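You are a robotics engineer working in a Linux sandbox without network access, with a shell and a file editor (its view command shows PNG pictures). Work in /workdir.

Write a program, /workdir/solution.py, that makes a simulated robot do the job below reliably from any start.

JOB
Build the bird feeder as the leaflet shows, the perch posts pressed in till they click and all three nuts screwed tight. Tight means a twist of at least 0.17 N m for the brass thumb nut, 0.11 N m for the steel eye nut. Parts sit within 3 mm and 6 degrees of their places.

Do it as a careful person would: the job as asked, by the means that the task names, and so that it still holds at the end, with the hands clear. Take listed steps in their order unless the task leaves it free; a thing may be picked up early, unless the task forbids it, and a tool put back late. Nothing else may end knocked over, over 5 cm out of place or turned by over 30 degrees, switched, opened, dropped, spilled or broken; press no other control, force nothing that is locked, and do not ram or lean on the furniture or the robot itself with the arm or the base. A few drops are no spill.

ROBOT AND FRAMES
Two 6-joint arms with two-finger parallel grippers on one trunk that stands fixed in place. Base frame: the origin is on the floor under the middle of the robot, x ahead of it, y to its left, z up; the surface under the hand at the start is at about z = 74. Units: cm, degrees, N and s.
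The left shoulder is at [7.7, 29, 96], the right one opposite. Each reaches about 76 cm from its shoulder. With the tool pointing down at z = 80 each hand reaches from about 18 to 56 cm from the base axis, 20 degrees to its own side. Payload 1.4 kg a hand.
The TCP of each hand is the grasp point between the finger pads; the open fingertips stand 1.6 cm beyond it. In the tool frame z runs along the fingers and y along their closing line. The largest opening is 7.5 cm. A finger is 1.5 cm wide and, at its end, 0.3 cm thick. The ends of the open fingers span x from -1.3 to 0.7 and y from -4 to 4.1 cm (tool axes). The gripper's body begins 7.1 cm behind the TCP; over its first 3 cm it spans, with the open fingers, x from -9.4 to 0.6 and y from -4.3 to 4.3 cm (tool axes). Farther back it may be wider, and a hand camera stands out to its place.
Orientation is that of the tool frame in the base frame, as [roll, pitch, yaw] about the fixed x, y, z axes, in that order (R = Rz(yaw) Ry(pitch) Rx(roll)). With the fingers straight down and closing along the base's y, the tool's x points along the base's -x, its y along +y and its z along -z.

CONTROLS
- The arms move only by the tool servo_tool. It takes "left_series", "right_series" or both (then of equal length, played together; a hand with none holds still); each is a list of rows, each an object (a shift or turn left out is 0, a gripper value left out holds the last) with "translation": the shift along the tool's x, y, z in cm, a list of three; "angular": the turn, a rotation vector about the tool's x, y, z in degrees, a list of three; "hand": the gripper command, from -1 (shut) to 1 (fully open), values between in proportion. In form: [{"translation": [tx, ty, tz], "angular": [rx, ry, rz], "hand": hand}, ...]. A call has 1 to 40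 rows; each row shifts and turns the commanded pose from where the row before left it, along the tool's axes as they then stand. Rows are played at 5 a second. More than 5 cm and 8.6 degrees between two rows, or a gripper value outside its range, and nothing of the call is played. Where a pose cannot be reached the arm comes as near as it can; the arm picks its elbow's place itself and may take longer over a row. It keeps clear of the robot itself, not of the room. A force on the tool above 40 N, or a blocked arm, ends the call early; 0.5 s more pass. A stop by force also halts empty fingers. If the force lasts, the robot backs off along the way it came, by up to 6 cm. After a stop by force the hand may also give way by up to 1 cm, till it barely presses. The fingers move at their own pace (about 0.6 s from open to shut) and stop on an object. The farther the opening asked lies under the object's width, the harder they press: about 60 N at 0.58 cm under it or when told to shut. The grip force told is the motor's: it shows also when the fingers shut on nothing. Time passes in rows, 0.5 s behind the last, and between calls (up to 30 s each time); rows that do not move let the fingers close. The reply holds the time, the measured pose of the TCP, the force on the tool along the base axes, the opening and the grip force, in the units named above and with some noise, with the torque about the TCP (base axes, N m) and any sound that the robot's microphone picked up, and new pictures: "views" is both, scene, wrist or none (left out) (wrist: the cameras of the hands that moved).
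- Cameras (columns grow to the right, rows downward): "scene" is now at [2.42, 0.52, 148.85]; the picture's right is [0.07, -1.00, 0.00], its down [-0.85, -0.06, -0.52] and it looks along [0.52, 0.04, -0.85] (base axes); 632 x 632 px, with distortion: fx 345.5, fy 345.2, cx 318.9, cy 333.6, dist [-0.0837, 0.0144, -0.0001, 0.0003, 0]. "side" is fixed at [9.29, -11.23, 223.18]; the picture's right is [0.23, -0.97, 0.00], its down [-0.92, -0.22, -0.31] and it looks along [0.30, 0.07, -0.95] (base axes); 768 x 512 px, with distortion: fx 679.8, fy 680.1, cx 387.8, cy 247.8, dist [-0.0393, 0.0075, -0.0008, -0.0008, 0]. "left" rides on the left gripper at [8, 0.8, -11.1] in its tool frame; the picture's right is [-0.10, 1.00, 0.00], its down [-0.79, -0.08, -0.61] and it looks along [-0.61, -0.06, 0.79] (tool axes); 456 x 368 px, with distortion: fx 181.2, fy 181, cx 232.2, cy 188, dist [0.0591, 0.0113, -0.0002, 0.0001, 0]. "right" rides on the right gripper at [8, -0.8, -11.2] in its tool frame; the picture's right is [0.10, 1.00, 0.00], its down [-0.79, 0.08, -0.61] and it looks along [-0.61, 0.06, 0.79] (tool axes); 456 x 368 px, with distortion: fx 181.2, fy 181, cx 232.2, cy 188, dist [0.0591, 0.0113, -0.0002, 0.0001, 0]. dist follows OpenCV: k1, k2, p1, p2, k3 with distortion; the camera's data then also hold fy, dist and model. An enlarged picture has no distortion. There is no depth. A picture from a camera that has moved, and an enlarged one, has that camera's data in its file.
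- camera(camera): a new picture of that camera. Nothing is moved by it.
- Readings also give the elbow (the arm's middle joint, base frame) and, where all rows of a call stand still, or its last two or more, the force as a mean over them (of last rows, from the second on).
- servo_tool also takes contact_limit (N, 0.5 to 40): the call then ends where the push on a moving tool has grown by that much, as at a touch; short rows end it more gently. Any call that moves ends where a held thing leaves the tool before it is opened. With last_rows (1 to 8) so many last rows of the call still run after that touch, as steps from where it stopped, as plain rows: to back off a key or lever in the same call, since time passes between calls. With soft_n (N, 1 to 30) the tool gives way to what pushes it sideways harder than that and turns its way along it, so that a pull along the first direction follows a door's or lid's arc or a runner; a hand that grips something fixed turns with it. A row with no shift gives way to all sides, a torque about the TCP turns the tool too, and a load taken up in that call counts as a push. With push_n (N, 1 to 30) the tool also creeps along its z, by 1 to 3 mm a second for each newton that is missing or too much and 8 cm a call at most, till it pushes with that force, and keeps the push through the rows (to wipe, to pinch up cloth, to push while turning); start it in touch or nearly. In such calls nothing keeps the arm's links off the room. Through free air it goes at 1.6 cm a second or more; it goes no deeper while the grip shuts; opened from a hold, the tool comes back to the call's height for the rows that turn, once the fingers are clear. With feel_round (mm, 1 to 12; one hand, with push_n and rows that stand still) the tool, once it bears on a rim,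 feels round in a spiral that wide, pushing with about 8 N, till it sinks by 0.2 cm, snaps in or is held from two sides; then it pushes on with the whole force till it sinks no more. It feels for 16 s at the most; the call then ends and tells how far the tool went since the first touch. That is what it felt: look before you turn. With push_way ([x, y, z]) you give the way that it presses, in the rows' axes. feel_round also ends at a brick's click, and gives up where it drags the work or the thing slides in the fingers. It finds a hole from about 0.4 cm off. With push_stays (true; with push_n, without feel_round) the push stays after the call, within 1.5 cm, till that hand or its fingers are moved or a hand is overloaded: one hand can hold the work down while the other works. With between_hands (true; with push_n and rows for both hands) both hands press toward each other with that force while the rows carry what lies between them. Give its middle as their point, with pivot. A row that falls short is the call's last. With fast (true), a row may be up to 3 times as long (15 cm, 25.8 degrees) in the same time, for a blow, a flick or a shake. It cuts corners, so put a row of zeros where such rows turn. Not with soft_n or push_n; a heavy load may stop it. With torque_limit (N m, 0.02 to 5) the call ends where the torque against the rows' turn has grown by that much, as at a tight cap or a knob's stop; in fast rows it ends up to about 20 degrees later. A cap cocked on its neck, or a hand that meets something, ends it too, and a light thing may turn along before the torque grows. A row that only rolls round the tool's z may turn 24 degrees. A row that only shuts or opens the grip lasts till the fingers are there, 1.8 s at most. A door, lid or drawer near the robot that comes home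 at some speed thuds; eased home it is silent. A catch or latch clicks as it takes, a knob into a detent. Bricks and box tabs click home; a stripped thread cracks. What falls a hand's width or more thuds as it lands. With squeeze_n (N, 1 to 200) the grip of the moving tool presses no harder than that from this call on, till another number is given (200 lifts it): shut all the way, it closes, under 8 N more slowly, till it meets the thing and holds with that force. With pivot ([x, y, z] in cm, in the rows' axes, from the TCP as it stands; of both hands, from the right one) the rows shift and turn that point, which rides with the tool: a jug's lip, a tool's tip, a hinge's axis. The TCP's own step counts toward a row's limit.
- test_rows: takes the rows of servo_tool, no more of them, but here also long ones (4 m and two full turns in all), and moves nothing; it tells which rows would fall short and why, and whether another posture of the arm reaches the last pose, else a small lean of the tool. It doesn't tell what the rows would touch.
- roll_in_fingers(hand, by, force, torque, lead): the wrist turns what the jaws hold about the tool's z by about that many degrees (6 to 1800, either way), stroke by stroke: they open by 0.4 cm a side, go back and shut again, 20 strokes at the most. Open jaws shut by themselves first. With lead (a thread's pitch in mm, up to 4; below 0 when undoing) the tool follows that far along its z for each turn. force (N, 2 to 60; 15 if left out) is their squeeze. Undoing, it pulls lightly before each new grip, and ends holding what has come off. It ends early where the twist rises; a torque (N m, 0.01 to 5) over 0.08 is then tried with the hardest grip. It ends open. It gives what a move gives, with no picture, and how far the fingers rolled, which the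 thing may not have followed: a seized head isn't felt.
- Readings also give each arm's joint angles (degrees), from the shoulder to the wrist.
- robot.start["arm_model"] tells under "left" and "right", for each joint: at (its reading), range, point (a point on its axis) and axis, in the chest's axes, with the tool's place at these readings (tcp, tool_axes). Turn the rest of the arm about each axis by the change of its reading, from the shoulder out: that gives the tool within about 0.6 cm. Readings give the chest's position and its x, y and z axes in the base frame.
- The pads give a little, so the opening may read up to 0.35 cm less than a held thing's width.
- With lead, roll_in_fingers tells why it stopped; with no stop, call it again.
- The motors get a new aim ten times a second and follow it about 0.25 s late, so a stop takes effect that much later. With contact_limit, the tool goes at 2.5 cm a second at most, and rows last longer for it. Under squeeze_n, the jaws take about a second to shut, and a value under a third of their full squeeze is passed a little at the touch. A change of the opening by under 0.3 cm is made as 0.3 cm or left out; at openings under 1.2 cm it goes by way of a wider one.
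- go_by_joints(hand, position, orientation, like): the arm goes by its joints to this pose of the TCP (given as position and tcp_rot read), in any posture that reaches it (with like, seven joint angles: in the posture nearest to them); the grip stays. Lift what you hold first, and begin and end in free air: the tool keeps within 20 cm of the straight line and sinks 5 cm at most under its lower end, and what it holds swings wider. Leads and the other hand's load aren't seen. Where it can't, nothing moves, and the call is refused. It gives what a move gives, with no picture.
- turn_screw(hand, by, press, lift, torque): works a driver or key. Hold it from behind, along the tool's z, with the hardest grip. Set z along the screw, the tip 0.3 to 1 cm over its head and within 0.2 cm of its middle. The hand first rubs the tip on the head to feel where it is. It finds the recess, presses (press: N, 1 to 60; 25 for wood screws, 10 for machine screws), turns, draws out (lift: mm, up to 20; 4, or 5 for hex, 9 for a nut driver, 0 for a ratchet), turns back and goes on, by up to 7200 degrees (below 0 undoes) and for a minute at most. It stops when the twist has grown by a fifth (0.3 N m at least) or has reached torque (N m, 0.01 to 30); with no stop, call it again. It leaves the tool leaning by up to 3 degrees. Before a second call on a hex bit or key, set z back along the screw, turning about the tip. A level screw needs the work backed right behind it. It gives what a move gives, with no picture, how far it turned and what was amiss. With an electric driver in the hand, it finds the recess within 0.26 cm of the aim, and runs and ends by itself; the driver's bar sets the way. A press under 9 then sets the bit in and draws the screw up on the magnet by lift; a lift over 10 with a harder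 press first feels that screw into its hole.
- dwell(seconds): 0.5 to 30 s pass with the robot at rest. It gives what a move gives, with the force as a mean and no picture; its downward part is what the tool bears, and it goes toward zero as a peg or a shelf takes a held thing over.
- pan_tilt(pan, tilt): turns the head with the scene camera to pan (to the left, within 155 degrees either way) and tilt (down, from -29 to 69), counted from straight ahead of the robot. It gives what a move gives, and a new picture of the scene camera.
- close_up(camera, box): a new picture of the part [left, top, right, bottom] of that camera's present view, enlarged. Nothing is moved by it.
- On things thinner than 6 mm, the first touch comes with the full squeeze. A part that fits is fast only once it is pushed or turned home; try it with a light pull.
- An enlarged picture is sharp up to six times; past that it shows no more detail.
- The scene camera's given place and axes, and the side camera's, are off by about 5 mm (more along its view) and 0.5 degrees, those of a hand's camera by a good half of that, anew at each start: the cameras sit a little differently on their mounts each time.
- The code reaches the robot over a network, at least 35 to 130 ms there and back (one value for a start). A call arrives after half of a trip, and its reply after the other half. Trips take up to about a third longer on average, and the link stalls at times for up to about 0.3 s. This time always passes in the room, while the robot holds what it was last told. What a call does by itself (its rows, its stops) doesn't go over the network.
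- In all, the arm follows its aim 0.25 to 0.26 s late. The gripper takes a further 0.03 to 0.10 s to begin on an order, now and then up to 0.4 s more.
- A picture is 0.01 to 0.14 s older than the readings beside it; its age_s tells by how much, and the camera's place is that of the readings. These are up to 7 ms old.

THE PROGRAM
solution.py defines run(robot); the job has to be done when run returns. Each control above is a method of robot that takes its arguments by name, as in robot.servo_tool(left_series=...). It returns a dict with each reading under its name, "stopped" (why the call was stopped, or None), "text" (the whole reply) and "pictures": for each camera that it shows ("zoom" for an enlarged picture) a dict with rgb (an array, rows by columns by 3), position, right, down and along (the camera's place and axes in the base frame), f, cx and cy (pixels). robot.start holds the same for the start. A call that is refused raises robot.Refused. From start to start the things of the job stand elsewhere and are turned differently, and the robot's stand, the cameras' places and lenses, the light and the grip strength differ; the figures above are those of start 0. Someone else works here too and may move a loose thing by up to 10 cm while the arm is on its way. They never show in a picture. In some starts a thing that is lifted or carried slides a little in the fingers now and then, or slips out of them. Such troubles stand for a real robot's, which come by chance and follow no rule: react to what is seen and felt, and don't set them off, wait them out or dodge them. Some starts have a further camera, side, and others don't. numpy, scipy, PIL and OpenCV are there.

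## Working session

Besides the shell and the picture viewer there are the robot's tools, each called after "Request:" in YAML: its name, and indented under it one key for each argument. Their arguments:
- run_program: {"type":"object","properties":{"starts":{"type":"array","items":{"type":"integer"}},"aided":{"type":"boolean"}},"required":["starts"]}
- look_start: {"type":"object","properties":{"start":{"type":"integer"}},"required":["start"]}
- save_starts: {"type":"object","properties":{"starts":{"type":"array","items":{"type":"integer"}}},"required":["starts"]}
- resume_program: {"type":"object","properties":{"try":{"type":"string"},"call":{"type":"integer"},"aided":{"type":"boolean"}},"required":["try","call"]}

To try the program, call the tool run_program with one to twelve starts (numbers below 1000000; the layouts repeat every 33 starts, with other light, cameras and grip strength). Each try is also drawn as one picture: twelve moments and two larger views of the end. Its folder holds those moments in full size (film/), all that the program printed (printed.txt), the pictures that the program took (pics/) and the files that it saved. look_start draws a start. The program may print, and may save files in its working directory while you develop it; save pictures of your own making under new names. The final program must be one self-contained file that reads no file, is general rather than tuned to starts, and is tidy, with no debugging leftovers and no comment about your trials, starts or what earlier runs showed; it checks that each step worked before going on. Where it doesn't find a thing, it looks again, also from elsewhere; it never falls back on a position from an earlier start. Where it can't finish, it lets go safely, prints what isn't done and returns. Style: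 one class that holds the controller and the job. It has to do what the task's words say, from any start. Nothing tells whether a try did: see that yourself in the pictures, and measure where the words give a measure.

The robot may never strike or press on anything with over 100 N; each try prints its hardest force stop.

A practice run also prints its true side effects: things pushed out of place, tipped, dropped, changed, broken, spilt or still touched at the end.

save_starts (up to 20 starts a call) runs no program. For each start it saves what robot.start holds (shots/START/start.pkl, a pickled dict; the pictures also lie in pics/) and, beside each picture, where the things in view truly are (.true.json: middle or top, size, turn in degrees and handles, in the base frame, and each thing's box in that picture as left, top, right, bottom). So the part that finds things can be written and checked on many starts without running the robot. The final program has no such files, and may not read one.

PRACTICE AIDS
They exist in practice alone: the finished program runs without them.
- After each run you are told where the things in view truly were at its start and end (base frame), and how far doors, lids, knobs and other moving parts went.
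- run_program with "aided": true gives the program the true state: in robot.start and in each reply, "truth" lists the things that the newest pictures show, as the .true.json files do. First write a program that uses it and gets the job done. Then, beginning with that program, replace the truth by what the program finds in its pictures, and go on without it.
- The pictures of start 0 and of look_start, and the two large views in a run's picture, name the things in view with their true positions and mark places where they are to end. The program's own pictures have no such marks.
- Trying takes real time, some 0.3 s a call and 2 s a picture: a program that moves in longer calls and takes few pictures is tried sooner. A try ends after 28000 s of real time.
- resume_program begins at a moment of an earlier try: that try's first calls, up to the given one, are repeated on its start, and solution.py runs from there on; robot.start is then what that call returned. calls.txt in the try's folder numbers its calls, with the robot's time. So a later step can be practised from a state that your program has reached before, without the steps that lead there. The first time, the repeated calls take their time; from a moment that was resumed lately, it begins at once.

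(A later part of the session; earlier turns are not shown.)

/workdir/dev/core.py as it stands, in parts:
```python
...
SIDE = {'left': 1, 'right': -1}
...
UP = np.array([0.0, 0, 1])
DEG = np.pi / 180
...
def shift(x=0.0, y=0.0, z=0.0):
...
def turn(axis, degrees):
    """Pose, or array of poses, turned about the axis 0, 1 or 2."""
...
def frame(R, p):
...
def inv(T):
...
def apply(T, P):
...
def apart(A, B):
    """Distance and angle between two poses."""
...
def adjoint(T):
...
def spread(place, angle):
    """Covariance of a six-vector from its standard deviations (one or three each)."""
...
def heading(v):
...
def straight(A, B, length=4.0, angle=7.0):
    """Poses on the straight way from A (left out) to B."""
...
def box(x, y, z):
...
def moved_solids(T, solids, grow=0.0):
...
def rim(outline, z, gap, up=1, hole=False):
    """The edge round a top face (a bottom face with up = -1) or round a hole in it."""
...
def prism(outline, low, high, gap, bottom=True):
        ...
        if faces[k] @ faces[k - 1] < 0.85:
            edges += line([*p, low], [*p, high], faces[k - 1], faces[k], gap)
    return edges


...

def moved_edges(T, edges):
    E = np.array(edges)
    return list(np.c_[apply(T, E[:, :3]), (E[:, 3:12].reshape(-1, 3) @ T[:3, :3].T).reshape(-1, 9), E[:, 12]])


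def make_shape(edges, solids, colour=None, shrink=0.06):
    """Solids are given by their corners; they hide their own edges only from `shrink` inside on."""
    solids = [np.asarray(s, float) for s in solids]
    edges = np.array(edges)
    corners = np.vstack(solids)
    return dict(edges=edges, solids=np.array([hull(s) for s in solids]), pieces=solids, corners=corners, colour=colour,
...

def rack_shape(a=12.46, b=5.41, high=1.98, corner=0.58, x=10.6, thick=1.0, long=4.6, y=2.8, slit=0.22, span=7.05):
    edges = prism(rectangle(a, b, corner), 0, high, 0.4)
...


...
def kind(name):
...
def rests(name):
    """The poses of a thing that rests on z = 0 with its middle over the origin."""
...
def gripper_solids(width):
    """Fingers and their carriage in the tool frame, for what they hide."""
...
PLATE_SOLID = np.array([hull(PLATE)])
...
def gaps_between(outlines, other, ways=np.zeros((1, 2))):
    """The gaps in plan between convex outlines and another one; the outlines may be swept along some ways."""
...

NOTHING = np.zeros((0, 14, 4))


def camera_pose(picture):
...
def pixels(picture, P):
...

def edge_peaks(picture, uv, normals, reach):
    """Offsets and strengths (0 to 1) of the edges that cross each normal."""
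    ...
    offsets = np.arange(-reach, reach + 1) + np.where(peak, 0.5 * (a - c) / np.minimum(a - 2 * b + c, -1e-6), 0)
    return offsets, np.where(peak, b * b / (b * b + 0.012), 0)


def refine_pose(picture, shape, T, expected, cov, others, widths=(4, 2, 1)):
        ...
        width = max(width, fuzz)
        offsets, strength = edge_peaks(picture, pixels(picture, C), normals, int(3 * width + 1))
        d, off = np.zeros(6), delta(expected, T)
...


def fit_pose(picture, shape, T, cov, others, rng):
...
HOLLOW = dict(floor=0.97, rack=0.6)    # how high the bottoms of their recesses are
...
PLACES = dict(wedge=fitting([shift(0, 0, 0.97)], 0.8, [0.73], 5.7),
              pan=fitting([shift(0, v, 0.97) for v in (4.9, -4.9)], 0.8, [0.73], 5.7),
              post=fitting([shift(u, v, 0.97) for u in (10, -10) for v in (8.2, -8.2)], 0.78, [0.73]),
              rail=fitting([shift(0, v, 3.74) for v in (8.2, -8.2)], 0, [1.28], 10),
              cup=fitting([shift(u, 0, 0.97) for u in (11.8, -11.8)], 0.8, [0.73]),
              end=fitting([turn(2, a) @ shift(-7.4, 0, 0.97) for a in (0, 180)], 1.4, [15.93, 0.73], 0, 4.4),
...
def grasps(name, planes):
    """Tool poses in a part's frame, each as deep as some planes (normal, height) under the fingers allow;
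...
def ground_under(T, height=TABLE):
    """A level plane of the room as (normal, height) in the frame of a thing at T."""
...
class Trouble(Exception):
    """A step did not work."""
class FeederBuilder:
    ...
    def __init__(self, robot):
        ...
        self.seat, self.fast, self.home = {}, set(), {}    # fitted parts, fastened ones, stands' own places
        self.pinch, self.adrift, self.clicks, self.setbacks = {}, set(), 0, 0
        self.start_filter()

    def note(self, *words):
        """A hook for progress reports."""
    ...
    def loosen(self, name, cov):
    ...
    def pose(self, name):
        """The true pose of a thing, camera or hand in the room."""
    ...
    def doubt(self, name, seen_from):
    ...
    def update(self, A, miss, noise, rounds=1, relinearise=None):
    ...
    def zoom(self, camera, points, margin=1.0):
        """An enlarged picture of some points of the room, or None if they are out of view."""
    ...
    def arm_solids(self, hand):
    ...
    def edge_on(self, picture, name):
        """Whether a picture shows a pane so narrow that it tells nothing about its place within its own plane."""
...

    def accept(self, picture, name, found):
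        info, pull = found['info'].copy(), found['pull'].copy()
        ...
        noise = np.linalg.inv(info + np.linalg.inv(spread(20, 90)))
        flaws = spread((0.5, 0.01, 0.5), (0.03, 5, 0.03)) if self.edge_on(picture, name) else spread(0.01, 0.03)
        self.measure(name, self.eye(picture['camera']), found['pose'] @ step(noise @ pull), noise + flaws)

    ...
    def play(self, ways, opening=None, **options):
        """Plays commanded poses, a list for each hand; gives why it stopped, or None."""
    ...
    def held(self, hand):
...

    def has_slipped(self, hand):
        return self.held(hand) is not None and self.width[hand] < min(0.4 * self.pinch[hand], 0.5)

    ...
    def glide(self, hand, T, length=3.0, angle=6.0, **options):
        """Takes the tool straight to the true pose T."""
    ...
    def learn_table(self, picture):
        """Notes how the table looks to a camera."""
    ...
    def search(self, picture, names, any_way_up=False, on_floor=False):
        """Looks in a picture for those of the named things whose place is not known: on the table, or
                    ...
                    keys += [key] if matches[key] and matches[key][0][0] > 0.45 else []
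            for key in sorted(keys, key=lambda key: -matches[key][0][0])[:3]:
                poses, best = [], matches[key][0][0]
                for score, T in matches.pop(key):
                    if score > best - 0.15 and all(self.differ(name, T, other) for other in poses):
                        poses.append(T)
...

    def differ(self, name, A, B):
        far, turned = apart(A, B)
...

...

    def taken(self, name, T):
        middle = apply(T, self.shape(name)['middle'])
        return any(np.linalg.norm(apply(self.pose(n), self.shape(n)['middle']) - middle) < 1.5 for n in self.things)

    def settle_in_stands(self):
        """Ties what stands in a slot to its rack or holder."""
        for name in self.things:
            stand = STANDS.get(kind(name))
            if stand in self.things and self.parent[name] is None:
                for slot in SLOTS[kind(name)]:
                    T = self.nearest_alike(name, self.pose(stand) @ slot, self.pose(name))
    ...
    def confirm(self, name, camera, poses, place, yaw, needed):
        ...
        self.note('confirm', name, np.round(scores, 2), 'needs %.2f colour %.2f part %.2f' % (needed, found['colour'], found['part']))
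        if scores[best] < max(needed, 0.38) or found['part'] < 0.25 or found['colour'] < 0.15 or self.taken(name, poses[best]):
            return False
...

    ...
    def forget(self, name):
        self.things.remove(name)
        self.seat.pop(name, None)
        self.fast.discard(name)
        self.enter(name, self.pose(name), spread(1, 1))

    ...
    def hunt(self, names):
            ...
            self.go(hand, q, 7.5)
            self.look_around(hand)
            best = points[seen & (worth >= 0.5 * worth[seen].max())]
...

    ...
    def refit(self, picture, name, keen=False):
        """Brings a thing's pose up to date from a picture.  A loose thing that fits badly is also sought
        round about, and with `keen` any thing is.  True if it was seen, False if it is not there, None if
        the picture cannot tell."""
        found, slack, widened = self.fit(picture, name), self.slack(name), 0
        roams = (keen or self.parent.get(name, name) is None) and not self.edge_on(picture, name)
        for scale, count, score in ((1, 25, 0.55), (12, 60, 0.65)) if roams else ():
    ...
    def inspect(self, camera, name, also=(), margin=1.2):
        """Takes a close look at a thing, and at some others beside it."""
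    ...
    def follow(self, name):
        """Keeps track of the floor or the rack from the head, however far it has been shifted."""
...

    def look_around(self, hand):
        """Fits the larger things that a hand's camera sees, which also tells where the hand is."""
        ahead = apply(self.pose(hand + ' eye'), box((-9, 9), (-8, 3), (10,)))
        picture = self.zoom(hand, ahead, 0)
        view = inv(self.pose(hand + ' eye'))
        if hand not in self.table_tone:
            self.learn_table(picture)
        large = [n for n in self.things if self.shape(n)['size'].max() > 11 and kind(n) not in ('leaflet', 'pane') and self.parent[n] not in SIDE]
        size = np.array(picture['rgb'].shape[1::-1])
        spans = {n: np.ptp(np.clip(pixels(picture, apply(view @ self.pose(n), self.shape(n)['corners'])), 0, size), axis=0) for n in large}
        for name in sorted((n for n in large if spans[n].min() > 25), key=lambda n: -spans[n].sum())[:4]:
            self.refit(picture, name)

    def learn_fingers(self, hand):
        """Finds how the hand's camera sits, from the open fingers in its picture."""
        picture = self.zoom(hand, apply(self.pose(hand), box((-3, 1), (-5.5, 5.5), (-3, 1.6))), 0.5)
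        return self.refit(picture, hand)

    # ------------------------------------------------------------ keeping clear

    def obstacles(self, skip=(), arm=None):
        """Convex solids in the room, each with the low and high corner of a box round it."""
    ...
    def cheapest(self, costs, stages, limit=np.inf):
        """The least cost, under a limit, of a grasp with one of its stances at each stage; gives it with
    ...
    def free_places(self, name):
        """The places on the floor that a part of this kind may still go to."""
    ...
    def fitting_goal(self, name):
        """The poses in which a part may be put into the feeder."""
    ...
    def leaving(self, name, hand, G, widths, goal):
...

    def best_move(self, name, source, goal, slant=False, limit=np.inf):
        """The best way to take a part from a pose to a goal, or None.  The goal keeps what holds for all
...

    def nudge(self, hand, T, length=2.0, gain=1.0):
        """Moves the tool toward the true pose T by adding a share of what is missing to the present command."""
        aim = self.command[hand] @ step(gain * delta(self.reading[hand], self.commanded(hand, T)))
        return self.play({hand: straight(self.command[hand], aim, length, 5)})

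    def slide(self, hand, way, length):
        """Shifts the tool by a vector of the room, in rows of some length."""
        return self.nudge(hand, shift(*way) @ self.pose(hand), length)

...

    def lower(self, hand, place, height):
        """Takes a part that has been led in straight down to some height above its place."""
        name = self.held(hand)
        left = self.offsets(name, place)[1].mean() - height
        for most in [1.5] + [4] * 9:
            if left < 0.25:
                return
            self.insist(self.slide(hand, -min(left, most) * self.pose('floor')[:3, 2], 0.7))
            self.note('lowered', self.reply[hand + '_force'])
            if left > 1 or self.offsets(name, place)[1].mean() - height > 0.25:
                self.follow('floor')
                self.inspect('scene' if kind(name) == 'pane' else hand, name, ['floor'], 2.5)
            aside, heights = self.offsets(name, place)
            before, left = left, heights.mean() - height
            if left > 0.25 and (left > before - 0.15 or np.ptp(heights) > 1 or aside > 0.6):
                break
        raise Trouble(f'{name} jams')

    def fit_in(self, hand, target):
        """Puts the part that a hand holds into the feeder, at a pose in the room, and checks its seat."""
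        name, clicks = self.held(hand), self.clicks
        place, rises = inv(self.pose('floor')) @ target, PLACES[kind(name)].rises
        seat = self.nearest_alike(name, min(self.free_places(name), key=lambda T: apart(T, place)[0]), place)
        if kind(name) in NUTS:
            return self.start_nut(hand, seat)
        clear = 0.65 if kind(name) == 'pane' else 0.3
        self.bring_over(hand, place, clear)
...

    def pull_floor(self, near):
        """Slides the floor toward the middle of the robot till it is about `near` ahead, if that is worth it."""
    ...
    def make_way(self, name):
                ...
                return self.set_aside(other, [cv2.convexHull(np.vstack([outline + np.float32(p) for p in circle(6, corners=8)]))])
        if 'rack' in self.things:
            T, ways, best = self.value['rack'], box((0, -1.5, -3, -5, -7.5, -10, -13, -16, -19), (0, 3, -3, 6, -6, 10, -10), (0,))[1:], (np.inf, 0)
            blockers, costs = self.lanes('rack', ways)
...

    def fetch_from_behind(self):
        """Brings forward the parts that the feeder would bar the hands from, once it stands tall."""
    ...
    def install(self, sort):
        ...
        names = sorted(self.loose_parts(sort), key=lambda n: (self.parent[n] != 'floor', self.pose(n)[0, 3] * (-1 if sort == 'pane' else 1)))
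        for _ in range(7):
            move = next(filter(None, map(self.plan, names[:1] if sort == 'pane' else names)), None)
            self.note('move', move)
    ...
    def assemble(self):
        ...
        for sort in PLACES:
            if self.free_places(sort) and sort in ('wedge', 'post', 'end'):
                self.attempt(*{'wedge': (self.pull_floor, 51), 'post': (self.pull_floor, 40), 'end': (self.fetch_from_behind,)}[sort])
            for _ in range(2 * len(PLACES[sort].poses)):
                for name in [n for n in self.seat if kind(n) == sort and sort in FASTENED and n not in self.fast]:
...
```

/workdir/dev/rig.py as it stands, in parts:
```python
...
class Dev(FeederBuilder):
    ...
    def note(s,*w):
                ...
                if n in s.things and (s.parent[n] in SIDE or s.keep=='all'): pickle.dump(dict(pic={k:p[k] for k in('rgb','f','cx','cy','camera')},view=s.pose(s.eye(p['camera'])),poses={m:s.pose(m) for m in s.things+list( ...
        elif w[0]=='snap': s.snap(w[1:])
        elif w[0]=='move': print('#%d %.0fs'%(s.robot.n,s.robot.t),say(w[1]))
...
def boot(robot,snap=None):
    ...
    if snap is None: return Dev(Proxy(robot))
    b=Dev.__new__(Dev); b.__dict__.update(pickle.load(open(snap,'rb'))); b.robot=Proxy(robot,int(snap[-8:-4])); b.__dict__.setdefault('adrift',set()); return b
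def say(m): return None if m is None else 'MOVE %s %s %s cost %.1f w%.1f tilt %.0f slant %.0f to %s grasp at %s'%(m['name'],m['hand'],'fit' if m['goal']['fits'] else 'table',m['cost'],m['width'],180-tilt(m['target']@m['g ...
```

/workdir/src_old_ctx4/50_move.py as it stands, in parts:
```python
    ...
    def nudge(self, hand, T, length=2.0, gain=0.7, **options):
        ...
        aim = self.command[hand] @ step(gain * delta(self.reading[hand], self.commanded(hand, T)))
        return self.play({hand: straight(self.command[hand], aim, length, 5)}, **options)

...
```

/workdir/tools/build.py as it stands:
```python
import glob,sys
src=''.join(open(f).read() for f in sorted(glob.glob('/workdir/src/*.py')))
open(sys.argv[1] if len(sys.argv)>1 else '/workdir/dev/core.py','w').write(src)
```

View /workdir/tmp/a.jpg

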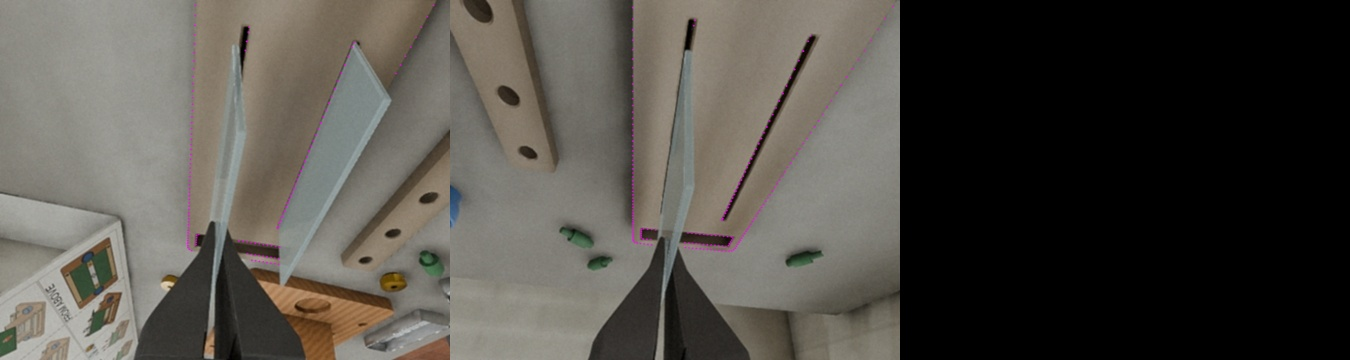

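```bash
cd /workdir; cat > tools/ed.py <<'E'
import re
def sub(f,a,b,n=1):
    p='/workdir/src/'+f+'.py'; s=open(p).read(); assert s.count(a)>=1,(f,a[:60]); assert n!=1 or s.count(a)==1,('many',f,a[:60]); open(p,'w').write(s.replace(a,b))
def func(f,name,new):
    """replace a def (method or function) by new text ('' deletes)"""
    p='/workdir/src/'+f+'.py'; s=open(p).read(); m=re.search(r'^( *)def %s\('%name,s,re.M); assert m,(f,name)
    e=re.compile(r'\n+(?= {0,%d}[^ \n])|\n*\Z'%len(m.group(1))).search(s,m.end())
    open(p,'w').write(s[:m.start()]+new.strip('\n')+s[e.start():] if new else s[:m.start()]+s[e.end():])
E
python3 - <<'E'
import sys; sys.path.insert(0,'tools')
from ed import *
sub('10_shapes','x=10.6, thick=1.0, long=4.6, y=2.8, slit=0.22, span=7.05','x=10.6, thick=0.96, long=4.57, y=2.8, slit=0.19, span=7.07')
sub('10_shapes',"faces[k - 1], faces[k], gap)","faces[k - 1], faces[k], min(gap, (high - low) / 14))")
sub('10_shapes','''def moved_edges(T, edges):
    E = np.array(edges)
    return list(np.c_[apply(T, E[:, :3]), (E[:, 3:12].reshape(-1, 3) @ T[:3, :3].T).reshape(-1, 9), E[:, 12]])
''','''def moved_edges(T, edges):
    E = np.array(edges)
    return list(np.c_[apply(T, E[:, :3]), (E[:, 3:12].reshape(-1, 3) @ T[:3, :3].T).reshape(-1, 9), E[:, 12]])


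def scenery(placed):
    """Many shapes, each given with its pose, as one."""
    return dict(edges=np.vstack([moved_edges(T, shape['edges'][::3]) for T, shape in placed]), shrink=0, colour=None,
                solids=np.concatenate([moved_solids(T, shape['solids'], -shape['shrink']) for T, shape in placed]))
''')
sub('20_fit','def edge_peaks(picture, uv, normals, reach):','def edge_peaks(picture, uv, normals, reach, contrast=0.11):')
sub('20_fit','b * b / (b * b + 0.012)','b * b / (b * b + contrast ** 2)')
sub('20_fit',"normals, int(3 * width + 1))","normals, int(3 * width + 1), CONTRAST.get(shape['colour'], 0.11))")
sub('20_fit',"NOTHING = np.zeros((0, 14, 4))\n","NOTHING = np.zeros((0, 14, 4))\nCONTRAST = dict(glass=0.06, drab=0.08)    # the step in tone that makes half an edge, for materials with faint ones\n")
func('30_class','screens','''
    def in_view(self, picture):
        """The things that may show in a picture, with their poses in its camera's frame."""
        view, size = inv(self.pose(self.eye(picture['camera']))), np.array(picture['rgb'].shape[1::-1])
        poses = {n: view @ self.pose(n) for n in self.things}
        corners = {n: pixels(picture, apply(T, self.shape(n)['corners'])) for n, T in poses.items()}
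        return {n: poses[n] for n, uv in corners.items() if (uv.max(0) > 0).all() and (uv.min(0) < size).all()}

    def screens(self, picture, *names):
        """The solids, in the camera's frame, that may hide some things in a picture."""
        camera = picture['camera']
        view = inv(self.pose(self.eye(camera)))
        solids = [moved_solids(T, self.shape(n)['solids'], 0.12 * (n in self.seat)) for n, T in self.in_view(picture).items() if n not in names]
        for h in SIDE:
            if h not in names:
                solids.append(moved_solids(view @ self.pose(h), gripper_solids(self.width[h]), 0.1 if h == camera else 0.5))
            if h != camera:
                solids.append(moved_solids(view, self.arm_solids(h)))
        return np.concatenate(solids + [moved_solids(view, PLATE_SOLID)])
''')
sub('30_class','def accept(self, picture, name, found):','def accept(self, picture, name, found, flaws=0.0):')
sub('30_class',"        flaws = spread((0.5","        flaws += spread((0.5")
sub('30_class',"self.pinch, self.adrift, self.clicks, self.setbacks = {}, set(), 0, 0","self.pinch, self.adrift, self.mirages, self.clicks, self.setbacks = {}, set(), [], 0, 0")
func('37_watch','look_around','''
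    def look_around(self, hand):
        """Tells where a hand is from all that its camera sees."""
        eye = hand + ' eye'
        picture = self.zoom(hand, apply(self.pose(eye), box((-9, 9), (-8, 3), (10,))), 0)
        if hand not in self.table_tone:
            self.learn_table(picture)
        standing = {n: T for n, T in self.in_view(picture).items() if not self.carrier(n)}
        floor, at_hand = inv(self.pose(eye)) @ self.pose('floor'), adjoint(inv(self.pose('floor')) @ self.pose(hand))
        for scale in (2, 10) if standing else ():
            shape = scenery([(inv(floor) @ T, self.shape(n)) for n, T in standing.items()])
            cov = scale * (self.doubt('floor', eye) + at_hand @ spread(0.1, 0.2) @ at_hand.T)
            found = fit_pose(picture, shape, floor, cov, self.screens(picture, *standing), self.rng)
            self.note('around', picture, shape, found, apart(floor, found['pose']))
            if found['score'] > 0.5 and found['count'] > 25:
                self.loosen(hand + ' local', spread(0.1, 0.15) * (found['odd'] > 5))
                self.accept(picture, 'floor', found, at_hand @ spread(0.1, 0.25) @ at_hand.T)
                break
        if 'floor' in standing:
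            self.refit(picture, 'floor')
''')
sub('30_class',"    def has_slipped(self, hand):","""    def carrier(self, name):
        \"\"\"The hand that a thing moves with, or None.\"\"\"
        return name if name is None or name in SIDE else self.carrier(self.parent[name])

    def has_slipped(self, hand):""")
sub('37_watch',"roams = (keen or self.parent.get(name, name) is None) and not self.edge_on(picture, name)","roams = (keen or (picture['camera'] == 'scene' and self.parent[name] is None)) and not self.edge_on(picture, name)")
sub('37_watch','''A loose thing that fits badly is also sought
        round about, and with `keen` any thing is.  True if it was seen, False if it is not there, None if
        the picture cannot tell.''','''The head also seeks round about for a loose
        thing that fits badly; with `keen`, any camera does for any thing.  True if it was seen, False if it
        is not there, None if the picture cannot tell.''')
# detection
sub('35_search',"or found['colour'] < 0.15 or self.taken(name, poses[best]):","or found['colour'] < 0.15 - 0.09 * (found['score'] > 0.65) \\\n                or self.taken(name, self.pose(self.eye(camera)) @ found['pose']):")
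func('35_search','taken','''
    def taken(self, name, T):
        """Whether a known thing already is where another would be at T."""
        middle = apply(T, self.shape(name)['middle'])
        for other in self.things:
            planes = moved_solids(self.pose(other), self.shape(other)['solids'], 0.25 * (other not in HOLLOW))
            if np.linalg.norm(apply(self.pose(other), self.shape(other)['middle']) - middle) < 1.5 or (planes @ [*middle, 1]).max(1).min() < 0:
                return True
        return False
''')
sub('35_search',"for key in sorted(keys, key=lambda key: -matches[key][0][0])[:3]:","for key in sorted(keys, key=lambda key: 0.2 * self.times_missed(name, matches[key][0][1]) - matches[key][0][0])[:3]:")
sub('35_search',"    def differ(self, name, A, B):","""    def times_missed(self, name, T):
        \"\"\"How often a thing of this kind has turned out not to be near a pose.\"\"\"
        return sum(sort == kind(name) and np.linalg.norm(middle - apply(T, self.shape(name)['middle'])) < 3 for sort, middle in self.mirages)

    def differ(self, A, B):""")
sub('35_search',"self.differ(name, T, other)","self.differ(T, other)")
sub('35_search',"        self.things.remove(name)\n","        self.things.remove(name)\n        self.mirages.append((kind(name), apply(self.pose(name), self.shape(name)['middle'])))\n")
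# moving
sub('50_move',"def nudge(self, hand, T, length=2.0, gain=1.0):","def nudge(self, hand, T, length=2.0, gain=1.0, **options):")
sub('50_move',"straight(self.command[hand], aim, length, 5)})","straight(self.command[hand], aim, length, 5)}, **options)")
sub('50_move',"def slide(self, hand, way, length):","def slide(self, hand, way, length, **options):")
sub('50_move',"return self.nudge(hand, shift(*way) @ self.pose(hand), length)","return self.nudge(hand, shift(*way) @ self.pose(hand), length, **options)")
func('55_fit_in','lead_in','''
    def probe(self, hand, place, rise, stir, twist=0.0):
        """Lowers a part a little past the height `rise` above its place, stirring it as widely as given (cm,
        degrees).  True if it felt no rim."""
        name, depth = self.held(hand), min(rise - 0.13, 0.8)

        def sunk():
            return rise - self.offsets(name, place)[1].mean()

        level, axis = shift(0, 0, sunk()) @ self.command[hand], self.value[name]
        shares = np.linspace(0, 1, 20 if stir or twist else 4)
        phases = self.rng.uniform(0, 7) + np.arange(len(shares)) * 60 * DEG
        way = [shift(stir * r * np.cos(a), stir * r * np.sin(a), z) @ level @ axis @ turn(2, twist * r * np.sin(a)) @ inv(axis)
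               for r, a, z in zip(0.25 + 0.75 * shares, phases, -0.5 * shares)]
        self.insist(self.play({hand: [shift(0, 0, 0.1) @ level] + way + [shift(0, 0, -0.6) @ level]}))
        for _ in range(3):
            if self.reply[hand + '_force'][2] > 3.5 or sunk() > depth - 0.08:
                break
            self.insist(self.slide(hand, (sunk() - depth - 0.05) * UP, 0.15))
        self.note('probed', round(sunk(), 2), self.reply[hand + '_force'], self.reply[hand + '_ft_torque'])
        return sunk() - 0.025 * max(self.reply[hand + '_force'][2], 0) > depth - 0.18

    def lead_in(self, hand, place, rise, clear, on_rod):
        """Lowers a part into the mouth of a hole or groove, or onto a rod, `rise` above its place.  While
        it bears on the rim, it is lifted and tried again, each time a little farther aside; a part that
        already rides on a rod is turned about it instead."""
        name = self.held(hand)
        reach = max(np.abs(PLACES[kind(name)].feet).max(), 4)
        inward = -0.06 * np.sign(place[1, 3]) * (kind(name) == 'pane')    # the groove's inner lip slopes into it
        for attempt in range(12):
            x, y, yaw = self.rng.normal(0, 0.022 * attempt * (attempt > 1), 3)
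            if on_rod:
                T = self.pose(name)
                yaw = heading((inv(T) @ self.pose('floor') @ place)[:2, 0]) + 10 * yaw
                self.insist(self.glide(hand, shift(0, 0, rise + clear - self.offsets(name, place)[1].mean()) @ T @ turn(2, yaw) @ inv(self.value[name])))
                felt_in = self.probe(hand, place, rise, 0, 3 * (attempt > 0))
            else:
                aim = shift(x, y + inward, 0) @ place @ turn(2, 0.5 * yaw / reach / DEG)
                self.home_in(hand, lambda: self.over(name, aim, rise + clear), 0.13, 3)
                felt_in = self.probe(hand, place, rise, 0.3 * (attempt % 3 < 2))
            if felt_in:
                self.watch(hand, name, place)
                aside, heights = self.offsets(name, place)
                if heights.max() < rise - 0.25 and np.ptp(heights) < 0.7 and aside < 0.7:
                    return
            self.insist(self.slide(hand, (rise + clear + 0.1 - self.offsets(name, place)[1].min()) * UP, 0.45))
            self.watch(hand, name, place)
        raise Trouble(f'{name} does not go in')
''')
func('55_fit_in','lower','''
    def lower(self, hand, place, height):
        """Takes a part that has been led in down to some height above its place; where it sticks, it is
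        eased off and set square."""
        name, sticks = self.held(hand), 0
        for most in [1.5] + [4] * 12:
            left = self.offsets(name, place)[1].mean() - height
            if left < 0.25:
                return
            stopped = self.slide(hand, -min(left, most) * self.pose('floor')[:3, 2], 0.5, contact_limit=7)
            self.note('lowered', stopped, self.reply[hand + '_force'])
            if self.offsets(name, place)[1].mean() - height < 0.25 + 0.2 * bool(stopped) and left < 1.5:
                return
            if stopped:
                self.insist(self.slide(hand, 0.4 * UP, 0.4))
                self.watch(hand, name, place)
                self.insist(self.nudge(hand, self.over(name, place, self.offsets(name, place)[1].mean()), 0.3))
            else:
                self.follow('floor')
                self.inspect('scene' if kind(name) == 'pane' else hand, name, ['floor'], 2.5)
            aside, heights = self.offsets(name, place)
            sticks += bool(stopped)
            if sticks > 4 or np.ptp(heights) > 1 or aside > 0.7:
                break
        raise Trouble(f'{name} jams')
''')
# room
func('60_room','pull_floor','''
    def ease(self, stand, ways, trouble, rate):
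        """Drags the floor or the rack along the way that lessens trouble() most, if one is worth its
        length (at some rate) and the clearing of its lane.  True if it did."""
        self.follow(stand)
        T, (blockers, costs) = self.value[stand], self.lanes(stand, ways)
        costs += 1.5 + rate * np.linalg.norm(ways, axis=1)
        least, best = trouble(), None
        for k in np.argsort(costs):
            if costs[k] < least - 5 * rate:
                self.value[stand] = shift(*ways[k]) @ T
                cost = costs[k] + trouble()
                self.value[stand] = T
                if cost < least - 2 * rate and self.handle(stand, ways[k]):
                    least, best = cost, k
        if best is not None:
            self.home.update({stand: T} if stand == 'rack' and stand not in self.home else {})
            self.drag(stand, ways[best], blockers[best])
        return best is not None

    def centre_floor(self):
        """Slides the floor to where both hands reach all of it."""
        def awkward():
            x, y = self.pose('floor')[:2, 3]
            return 0.9 * max(x - 41, 0) + 0.25 * max(abs(y) - 4, 0)

        self.ease('floor', box(range(0, -30, -1), range(-13, 14, 2), (0,)), awkward, 0.03)

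    def bring_floor_in_reach(self, name):
        """Slides the floor if the hands can hardly put a part into it where it stands."""
        if self.placing_cost(name) > 5.5:
            self.ease('floor', box((0, 3, -3, -6, -9, -13, -17, -21), (0, 4, -4, 8, -8), (0,))[1:], lambda: 2 * min(self.placing_cost(name), 20), 0.2)
''')
s=open('src/60_room.py').read()
a=s.index("        if 'rack' in self.things:\n            T, ways, best"); b=s.index("    def fetch_from_behind")
s=s[:a]+"""        ways = box((0, -1.5, -3, -5, -7.5, -10, -13, -16, -19), (0, 3, -3, 6, -6, 10, -10), (0,))[1:]
        near_rack = 'rack' in self.things and gaps_between(outline[:, 0], self.footprint('rack', self.pose('rack'))[:, 0])[0] < 14
        if not (near_rack and self.ease('rack', ways, trouble, 0.25)):
            raise Trouble(f'{name} is out of reach')

"""+s[b:]
open('src/60_room.py','w').write(s)
sub('45_choose',"    def best_move(self, name, source, goal, slant=False, limit=np.inf):","""    def placing_cost(self, name):
        \"\"\"The least cost of putting a part into the feeder, however it has to lie for that.\"\"\"
        goal = self.fitting_goal(name)
        G, widths, costs = map(np.concatenate, zip(*[grasps(name, [ground_under(T, 0), goal['plane']]) for T in rests(name)[:1 + (name == 'eye')]]))
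        options = [self.cheapest(costs, [self.leaving(name, hand, G, widths, goal)]) for hand in SIDE]
        return min([option[0] for option in options if option], default=np.inf)

    def best_move(self, name, source, goal, slant=False, limit=np.inf):""")
sub('70_job',"""        for _ in range(7):
            move = next""","""        self.bring_floor_in_reach(names[0])
        for _ in range(7):
            move = next""")
sub('70_job',"""            if self.free_places(sort) and sort in ('wedge', 'post', 'end'):
                self.attempt(*{'wedge': (self.pull_floor, 51), 'post': (self.pull_floor, 40), 'end': (self.fetch_from_behind,)}[sort])
""","""            if self.free_places(sort) and sort in ('post', 'end'):
                self.attempt(self.centre_floor if sort == 'post' else self.fetch_from_behind)
""")
s=open('dev/rig.py').read()
s=s.replace("        elif w[0]=='snap':","""        elif w[0]=='around':
            _,p,sh,f,ap=w; s.k+=1; print('   [%d] %s ALL s%.2f n%d part0.00 moved%.2f odd%.0f'%(s.k,p['camera'],f['score'],f['count'],ap[0],f.get('odd',0)))
            if s.keep: p['im']=overlay(p,sh,f['pose'],NOTHING,1.5,(0,255,255)); p.setdefault('k',s.k); cv2.imwrite('f%04d.jpg'%p['k'],p['im'][...,::-1])
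        elif w[0]=='snap':""",1).replace("b.__dict__.setdefault('adrift',set())","b.__dict__.setdefault('adrift',set()); b.__dict__.setdefault('mirages',[])")
open('dev/rig.py','w').write(s)
E
python3 tools/build.py; python3 -m pyflakes dev/core.py 2>/dev/null; cat tmp/dry.py; python3 tmp/det2.py q 0 1 2 3 4 5 6 7 8 9
```

```text
"""kinematic dry run: no pictures"""
import sys; args=sys.argv[1:]; sys.argv=sys.argv[:1]; __name__='x'
exec(open('/workdir/tmp/plan1.py').read())
from rig import say
import traceback
class KR:
    class Refused(Exception): pass
    def __init__(s,b): s.b=b; s.T={h:links(h,PARK)[-1] for h in SIDE}; s.w={h:7.5 for h in SIDE}; s.t=0; s.n=0; s.turned=0; s.pz=0
    def rep(s,stopped=None,text=''):
        r=dict(stopped=stopped,text=text,t=s.t)
        for h in SIDE:
            r.update({h+'_position':s.T[h][:3,3].tolist(),h+'_tcp_rot':Rotation.from_matrix(s.T[h][:3,:3]).as_euler('xyz',degrees=True),h+'_width':s.w[h],h+'_force':[0,0,0],h+'_ft_torque':[0,0,0],h+'_finger_force':0,h+'_joint angles':[0]*7})
        return r
    def go_by_joints(s,**a): return s.rep()
    def servo_tool(s,**a):
        s.n+=1; text=''; st=None; caller=[f.name for f in traceback.extract_stack()]
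        for h in SIDE:
            R=a.get(h+'_series',[]); s.t+=0.2*len(R)+0.6*bool(R)
            for r in R:
                k=3 if a.get('fast') else 1
                if np.linalg.norm(r['translation'])>5*k or np.linalg.norm(r['angular'])>8.6*k or not np.isfinite(r['translation']+r['angular']).all(): raise s.Refused('row %s in %s'%(r,caller[-6:]))
                if 'torque_limit' in a and 'tighten' in caller:
                    s.turned+=abs(r['angular'][2])
                    if s.turned>2000: st='the torque grew'; break
                s.T[h]=s.T[h]@step(np.r_[r['translation'],np.array(r['angular'])*DEG])
                if joint_room(joint_angles(h,s.T[h]))<-6: print('   BEYOND',caller[-6:],joint_angles(h,s.T[h]))
                if 'hand' in r: s.w[h]=3.75*(r['hand']+1) if r['hand']>-1 else s.b.ew
        if 'press_post' in caller and 'close_on' not in caller: text='heard: snap'
        if 'start_nut' in caller: s.turned=0
        return s.rep(st,text)
class Sim(FeederBuilder):
    def out(s,*w): print('  %4.0fs sim %4.0f'%(time.time()-s.t0,s.robot.t),*w,flush=True)
    def note(s,*w):
        if w[0]=='setback': s.out('SETBACK',w[1],[(f.name) for f in traceback.extract_tb(w[1].__traceback__)[1:]] if isinstance(w[1],Trouble) else traceback.format_exc())
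        if w[0]=='move' and V: s.out(str(say(w[1])).split(' to ')[0])
        if w[0] in('drag','stroke'): s.out(*w)
    def inspect(s,c,n,*a,**k): s.pics+=1; return True
    def sight(s,*a): s.pics+=1; return True
    def look_around(s,h): s.pics+=1
    def take_stock(s):
        for h in SIDE: s.park(h)
    def hunt(s,names):
        n=names[0]; t=time.time(); P,bl=s.table_points(); v=s.viewpoints(P); s.out('hunt',n,len(P),bl.sum(),len(v),max(x[2][bl].sum() for x in v),'%.1fs'%(time.time()-t)); s.things.append(n); s.seated(n,s.free_places(n)[0],spread(.1,1)); s.fast.add(n); raise StopIteration
    def install(s,sort):
        try: FeederBuilder.install(s,sort)
        except StopIteration: pass
    def route(s,h,a,g,w,o,l,m):
        t=time.time(); r=FeederBuilder.route(s,h,a,g,w,o,l,m); t=time.time()-t
        if t>1.5: s.out('route %.1fs'%t,m,r is not None,h,np.round(a),np.round(g),s.held(h),[f.name for f in traceback.extract_stack()][-6:-2])
        return r
    def close_on(s,m): s.ew=m['width']-0.05; FeederBuilder.close_on(s,m)
V=args[0]=='v'
for st in map(int,args[V:]):
    b=load(st); b.__class__=Sim; b.t0=time.time(); b.seat={n:b.value[n] for n in b.things if kind(n)=='rod'}; b.robot=KR(b); b.pics=0
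    b.call('go_by_joints'); b.command=dict(b.reading)
    b.table=cv2.convexHull(np.vstack([b.footprint(n,b.pose(n)) for n in b.things]+[np.float32([[[max(b.pose('leaflet')[0,3]-46,20),y]] for y in(-36,36)])]))
    print('START',st,np.round(b.pose('floor')[:2,3]))
    b.begin=lambda:None; b.learn_hands=lambda:None
    b.build(); b.out('calls',b.robot.n,'pics',b.pics)Traceback (most recent call last):
  File "/workdir/tmp/det2.py", line 25, in <module>
    M=b.survey(); b.learn_table(M); b.search(M,THINGS)
  File "/workdir/dev/core.py", line 1426, in survey
    tiles = [self.zoom('scene', box(x, y, (TABLE,))) for x in ((16, 46), (46, 88)) for y in ((-58, -20), (-20, 20), (20, 58))]
             ~~~~~~~~~^^^^^^^^^^^^^^^^^^^^^^^^^^^^^^
  File "/workdir/dev/core.py", line 1126, in zoom
    picture = self.ask('close_up', camera=camera, box=corners)['pictures']['zoom']
              ~~~~~~~~^^^^^^^^^^^^^^^^^^^^^^^^^^^^^^^^^^^^^^^^
  File "/workdir/dev/core.py", line 1196, in ask
    self.clicks += any(said.startswith('heard') and 'snap' in said for said in reply['text'].splitlines())
                                                                               ~~~~~^^^^^^^^
KeyError: 'text'
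```

```bash
cd /workdir; ls; wc -l src/*.py
```

```text
dev
pics
runs
shots
solution.py
src
src_old_ctx4
start0
tmp
tools
   190 src/00_head.py
   271 src/10_shapes.py
   119 src/15_gripper.py
   163 src/20_fit.py
   103 src/25_find.py
    96 src/27_grips.py
   326 src/30_class.py
   237 src/35_search.py
    90 src/37_watch.py
    77 src/40_plan.py
   203 src/45_choose.py
   198 src/50_move.py
   304 src/55_fit_in.py
   153 src/60_room.py
   145 src/70_job.py
  2675 total
```

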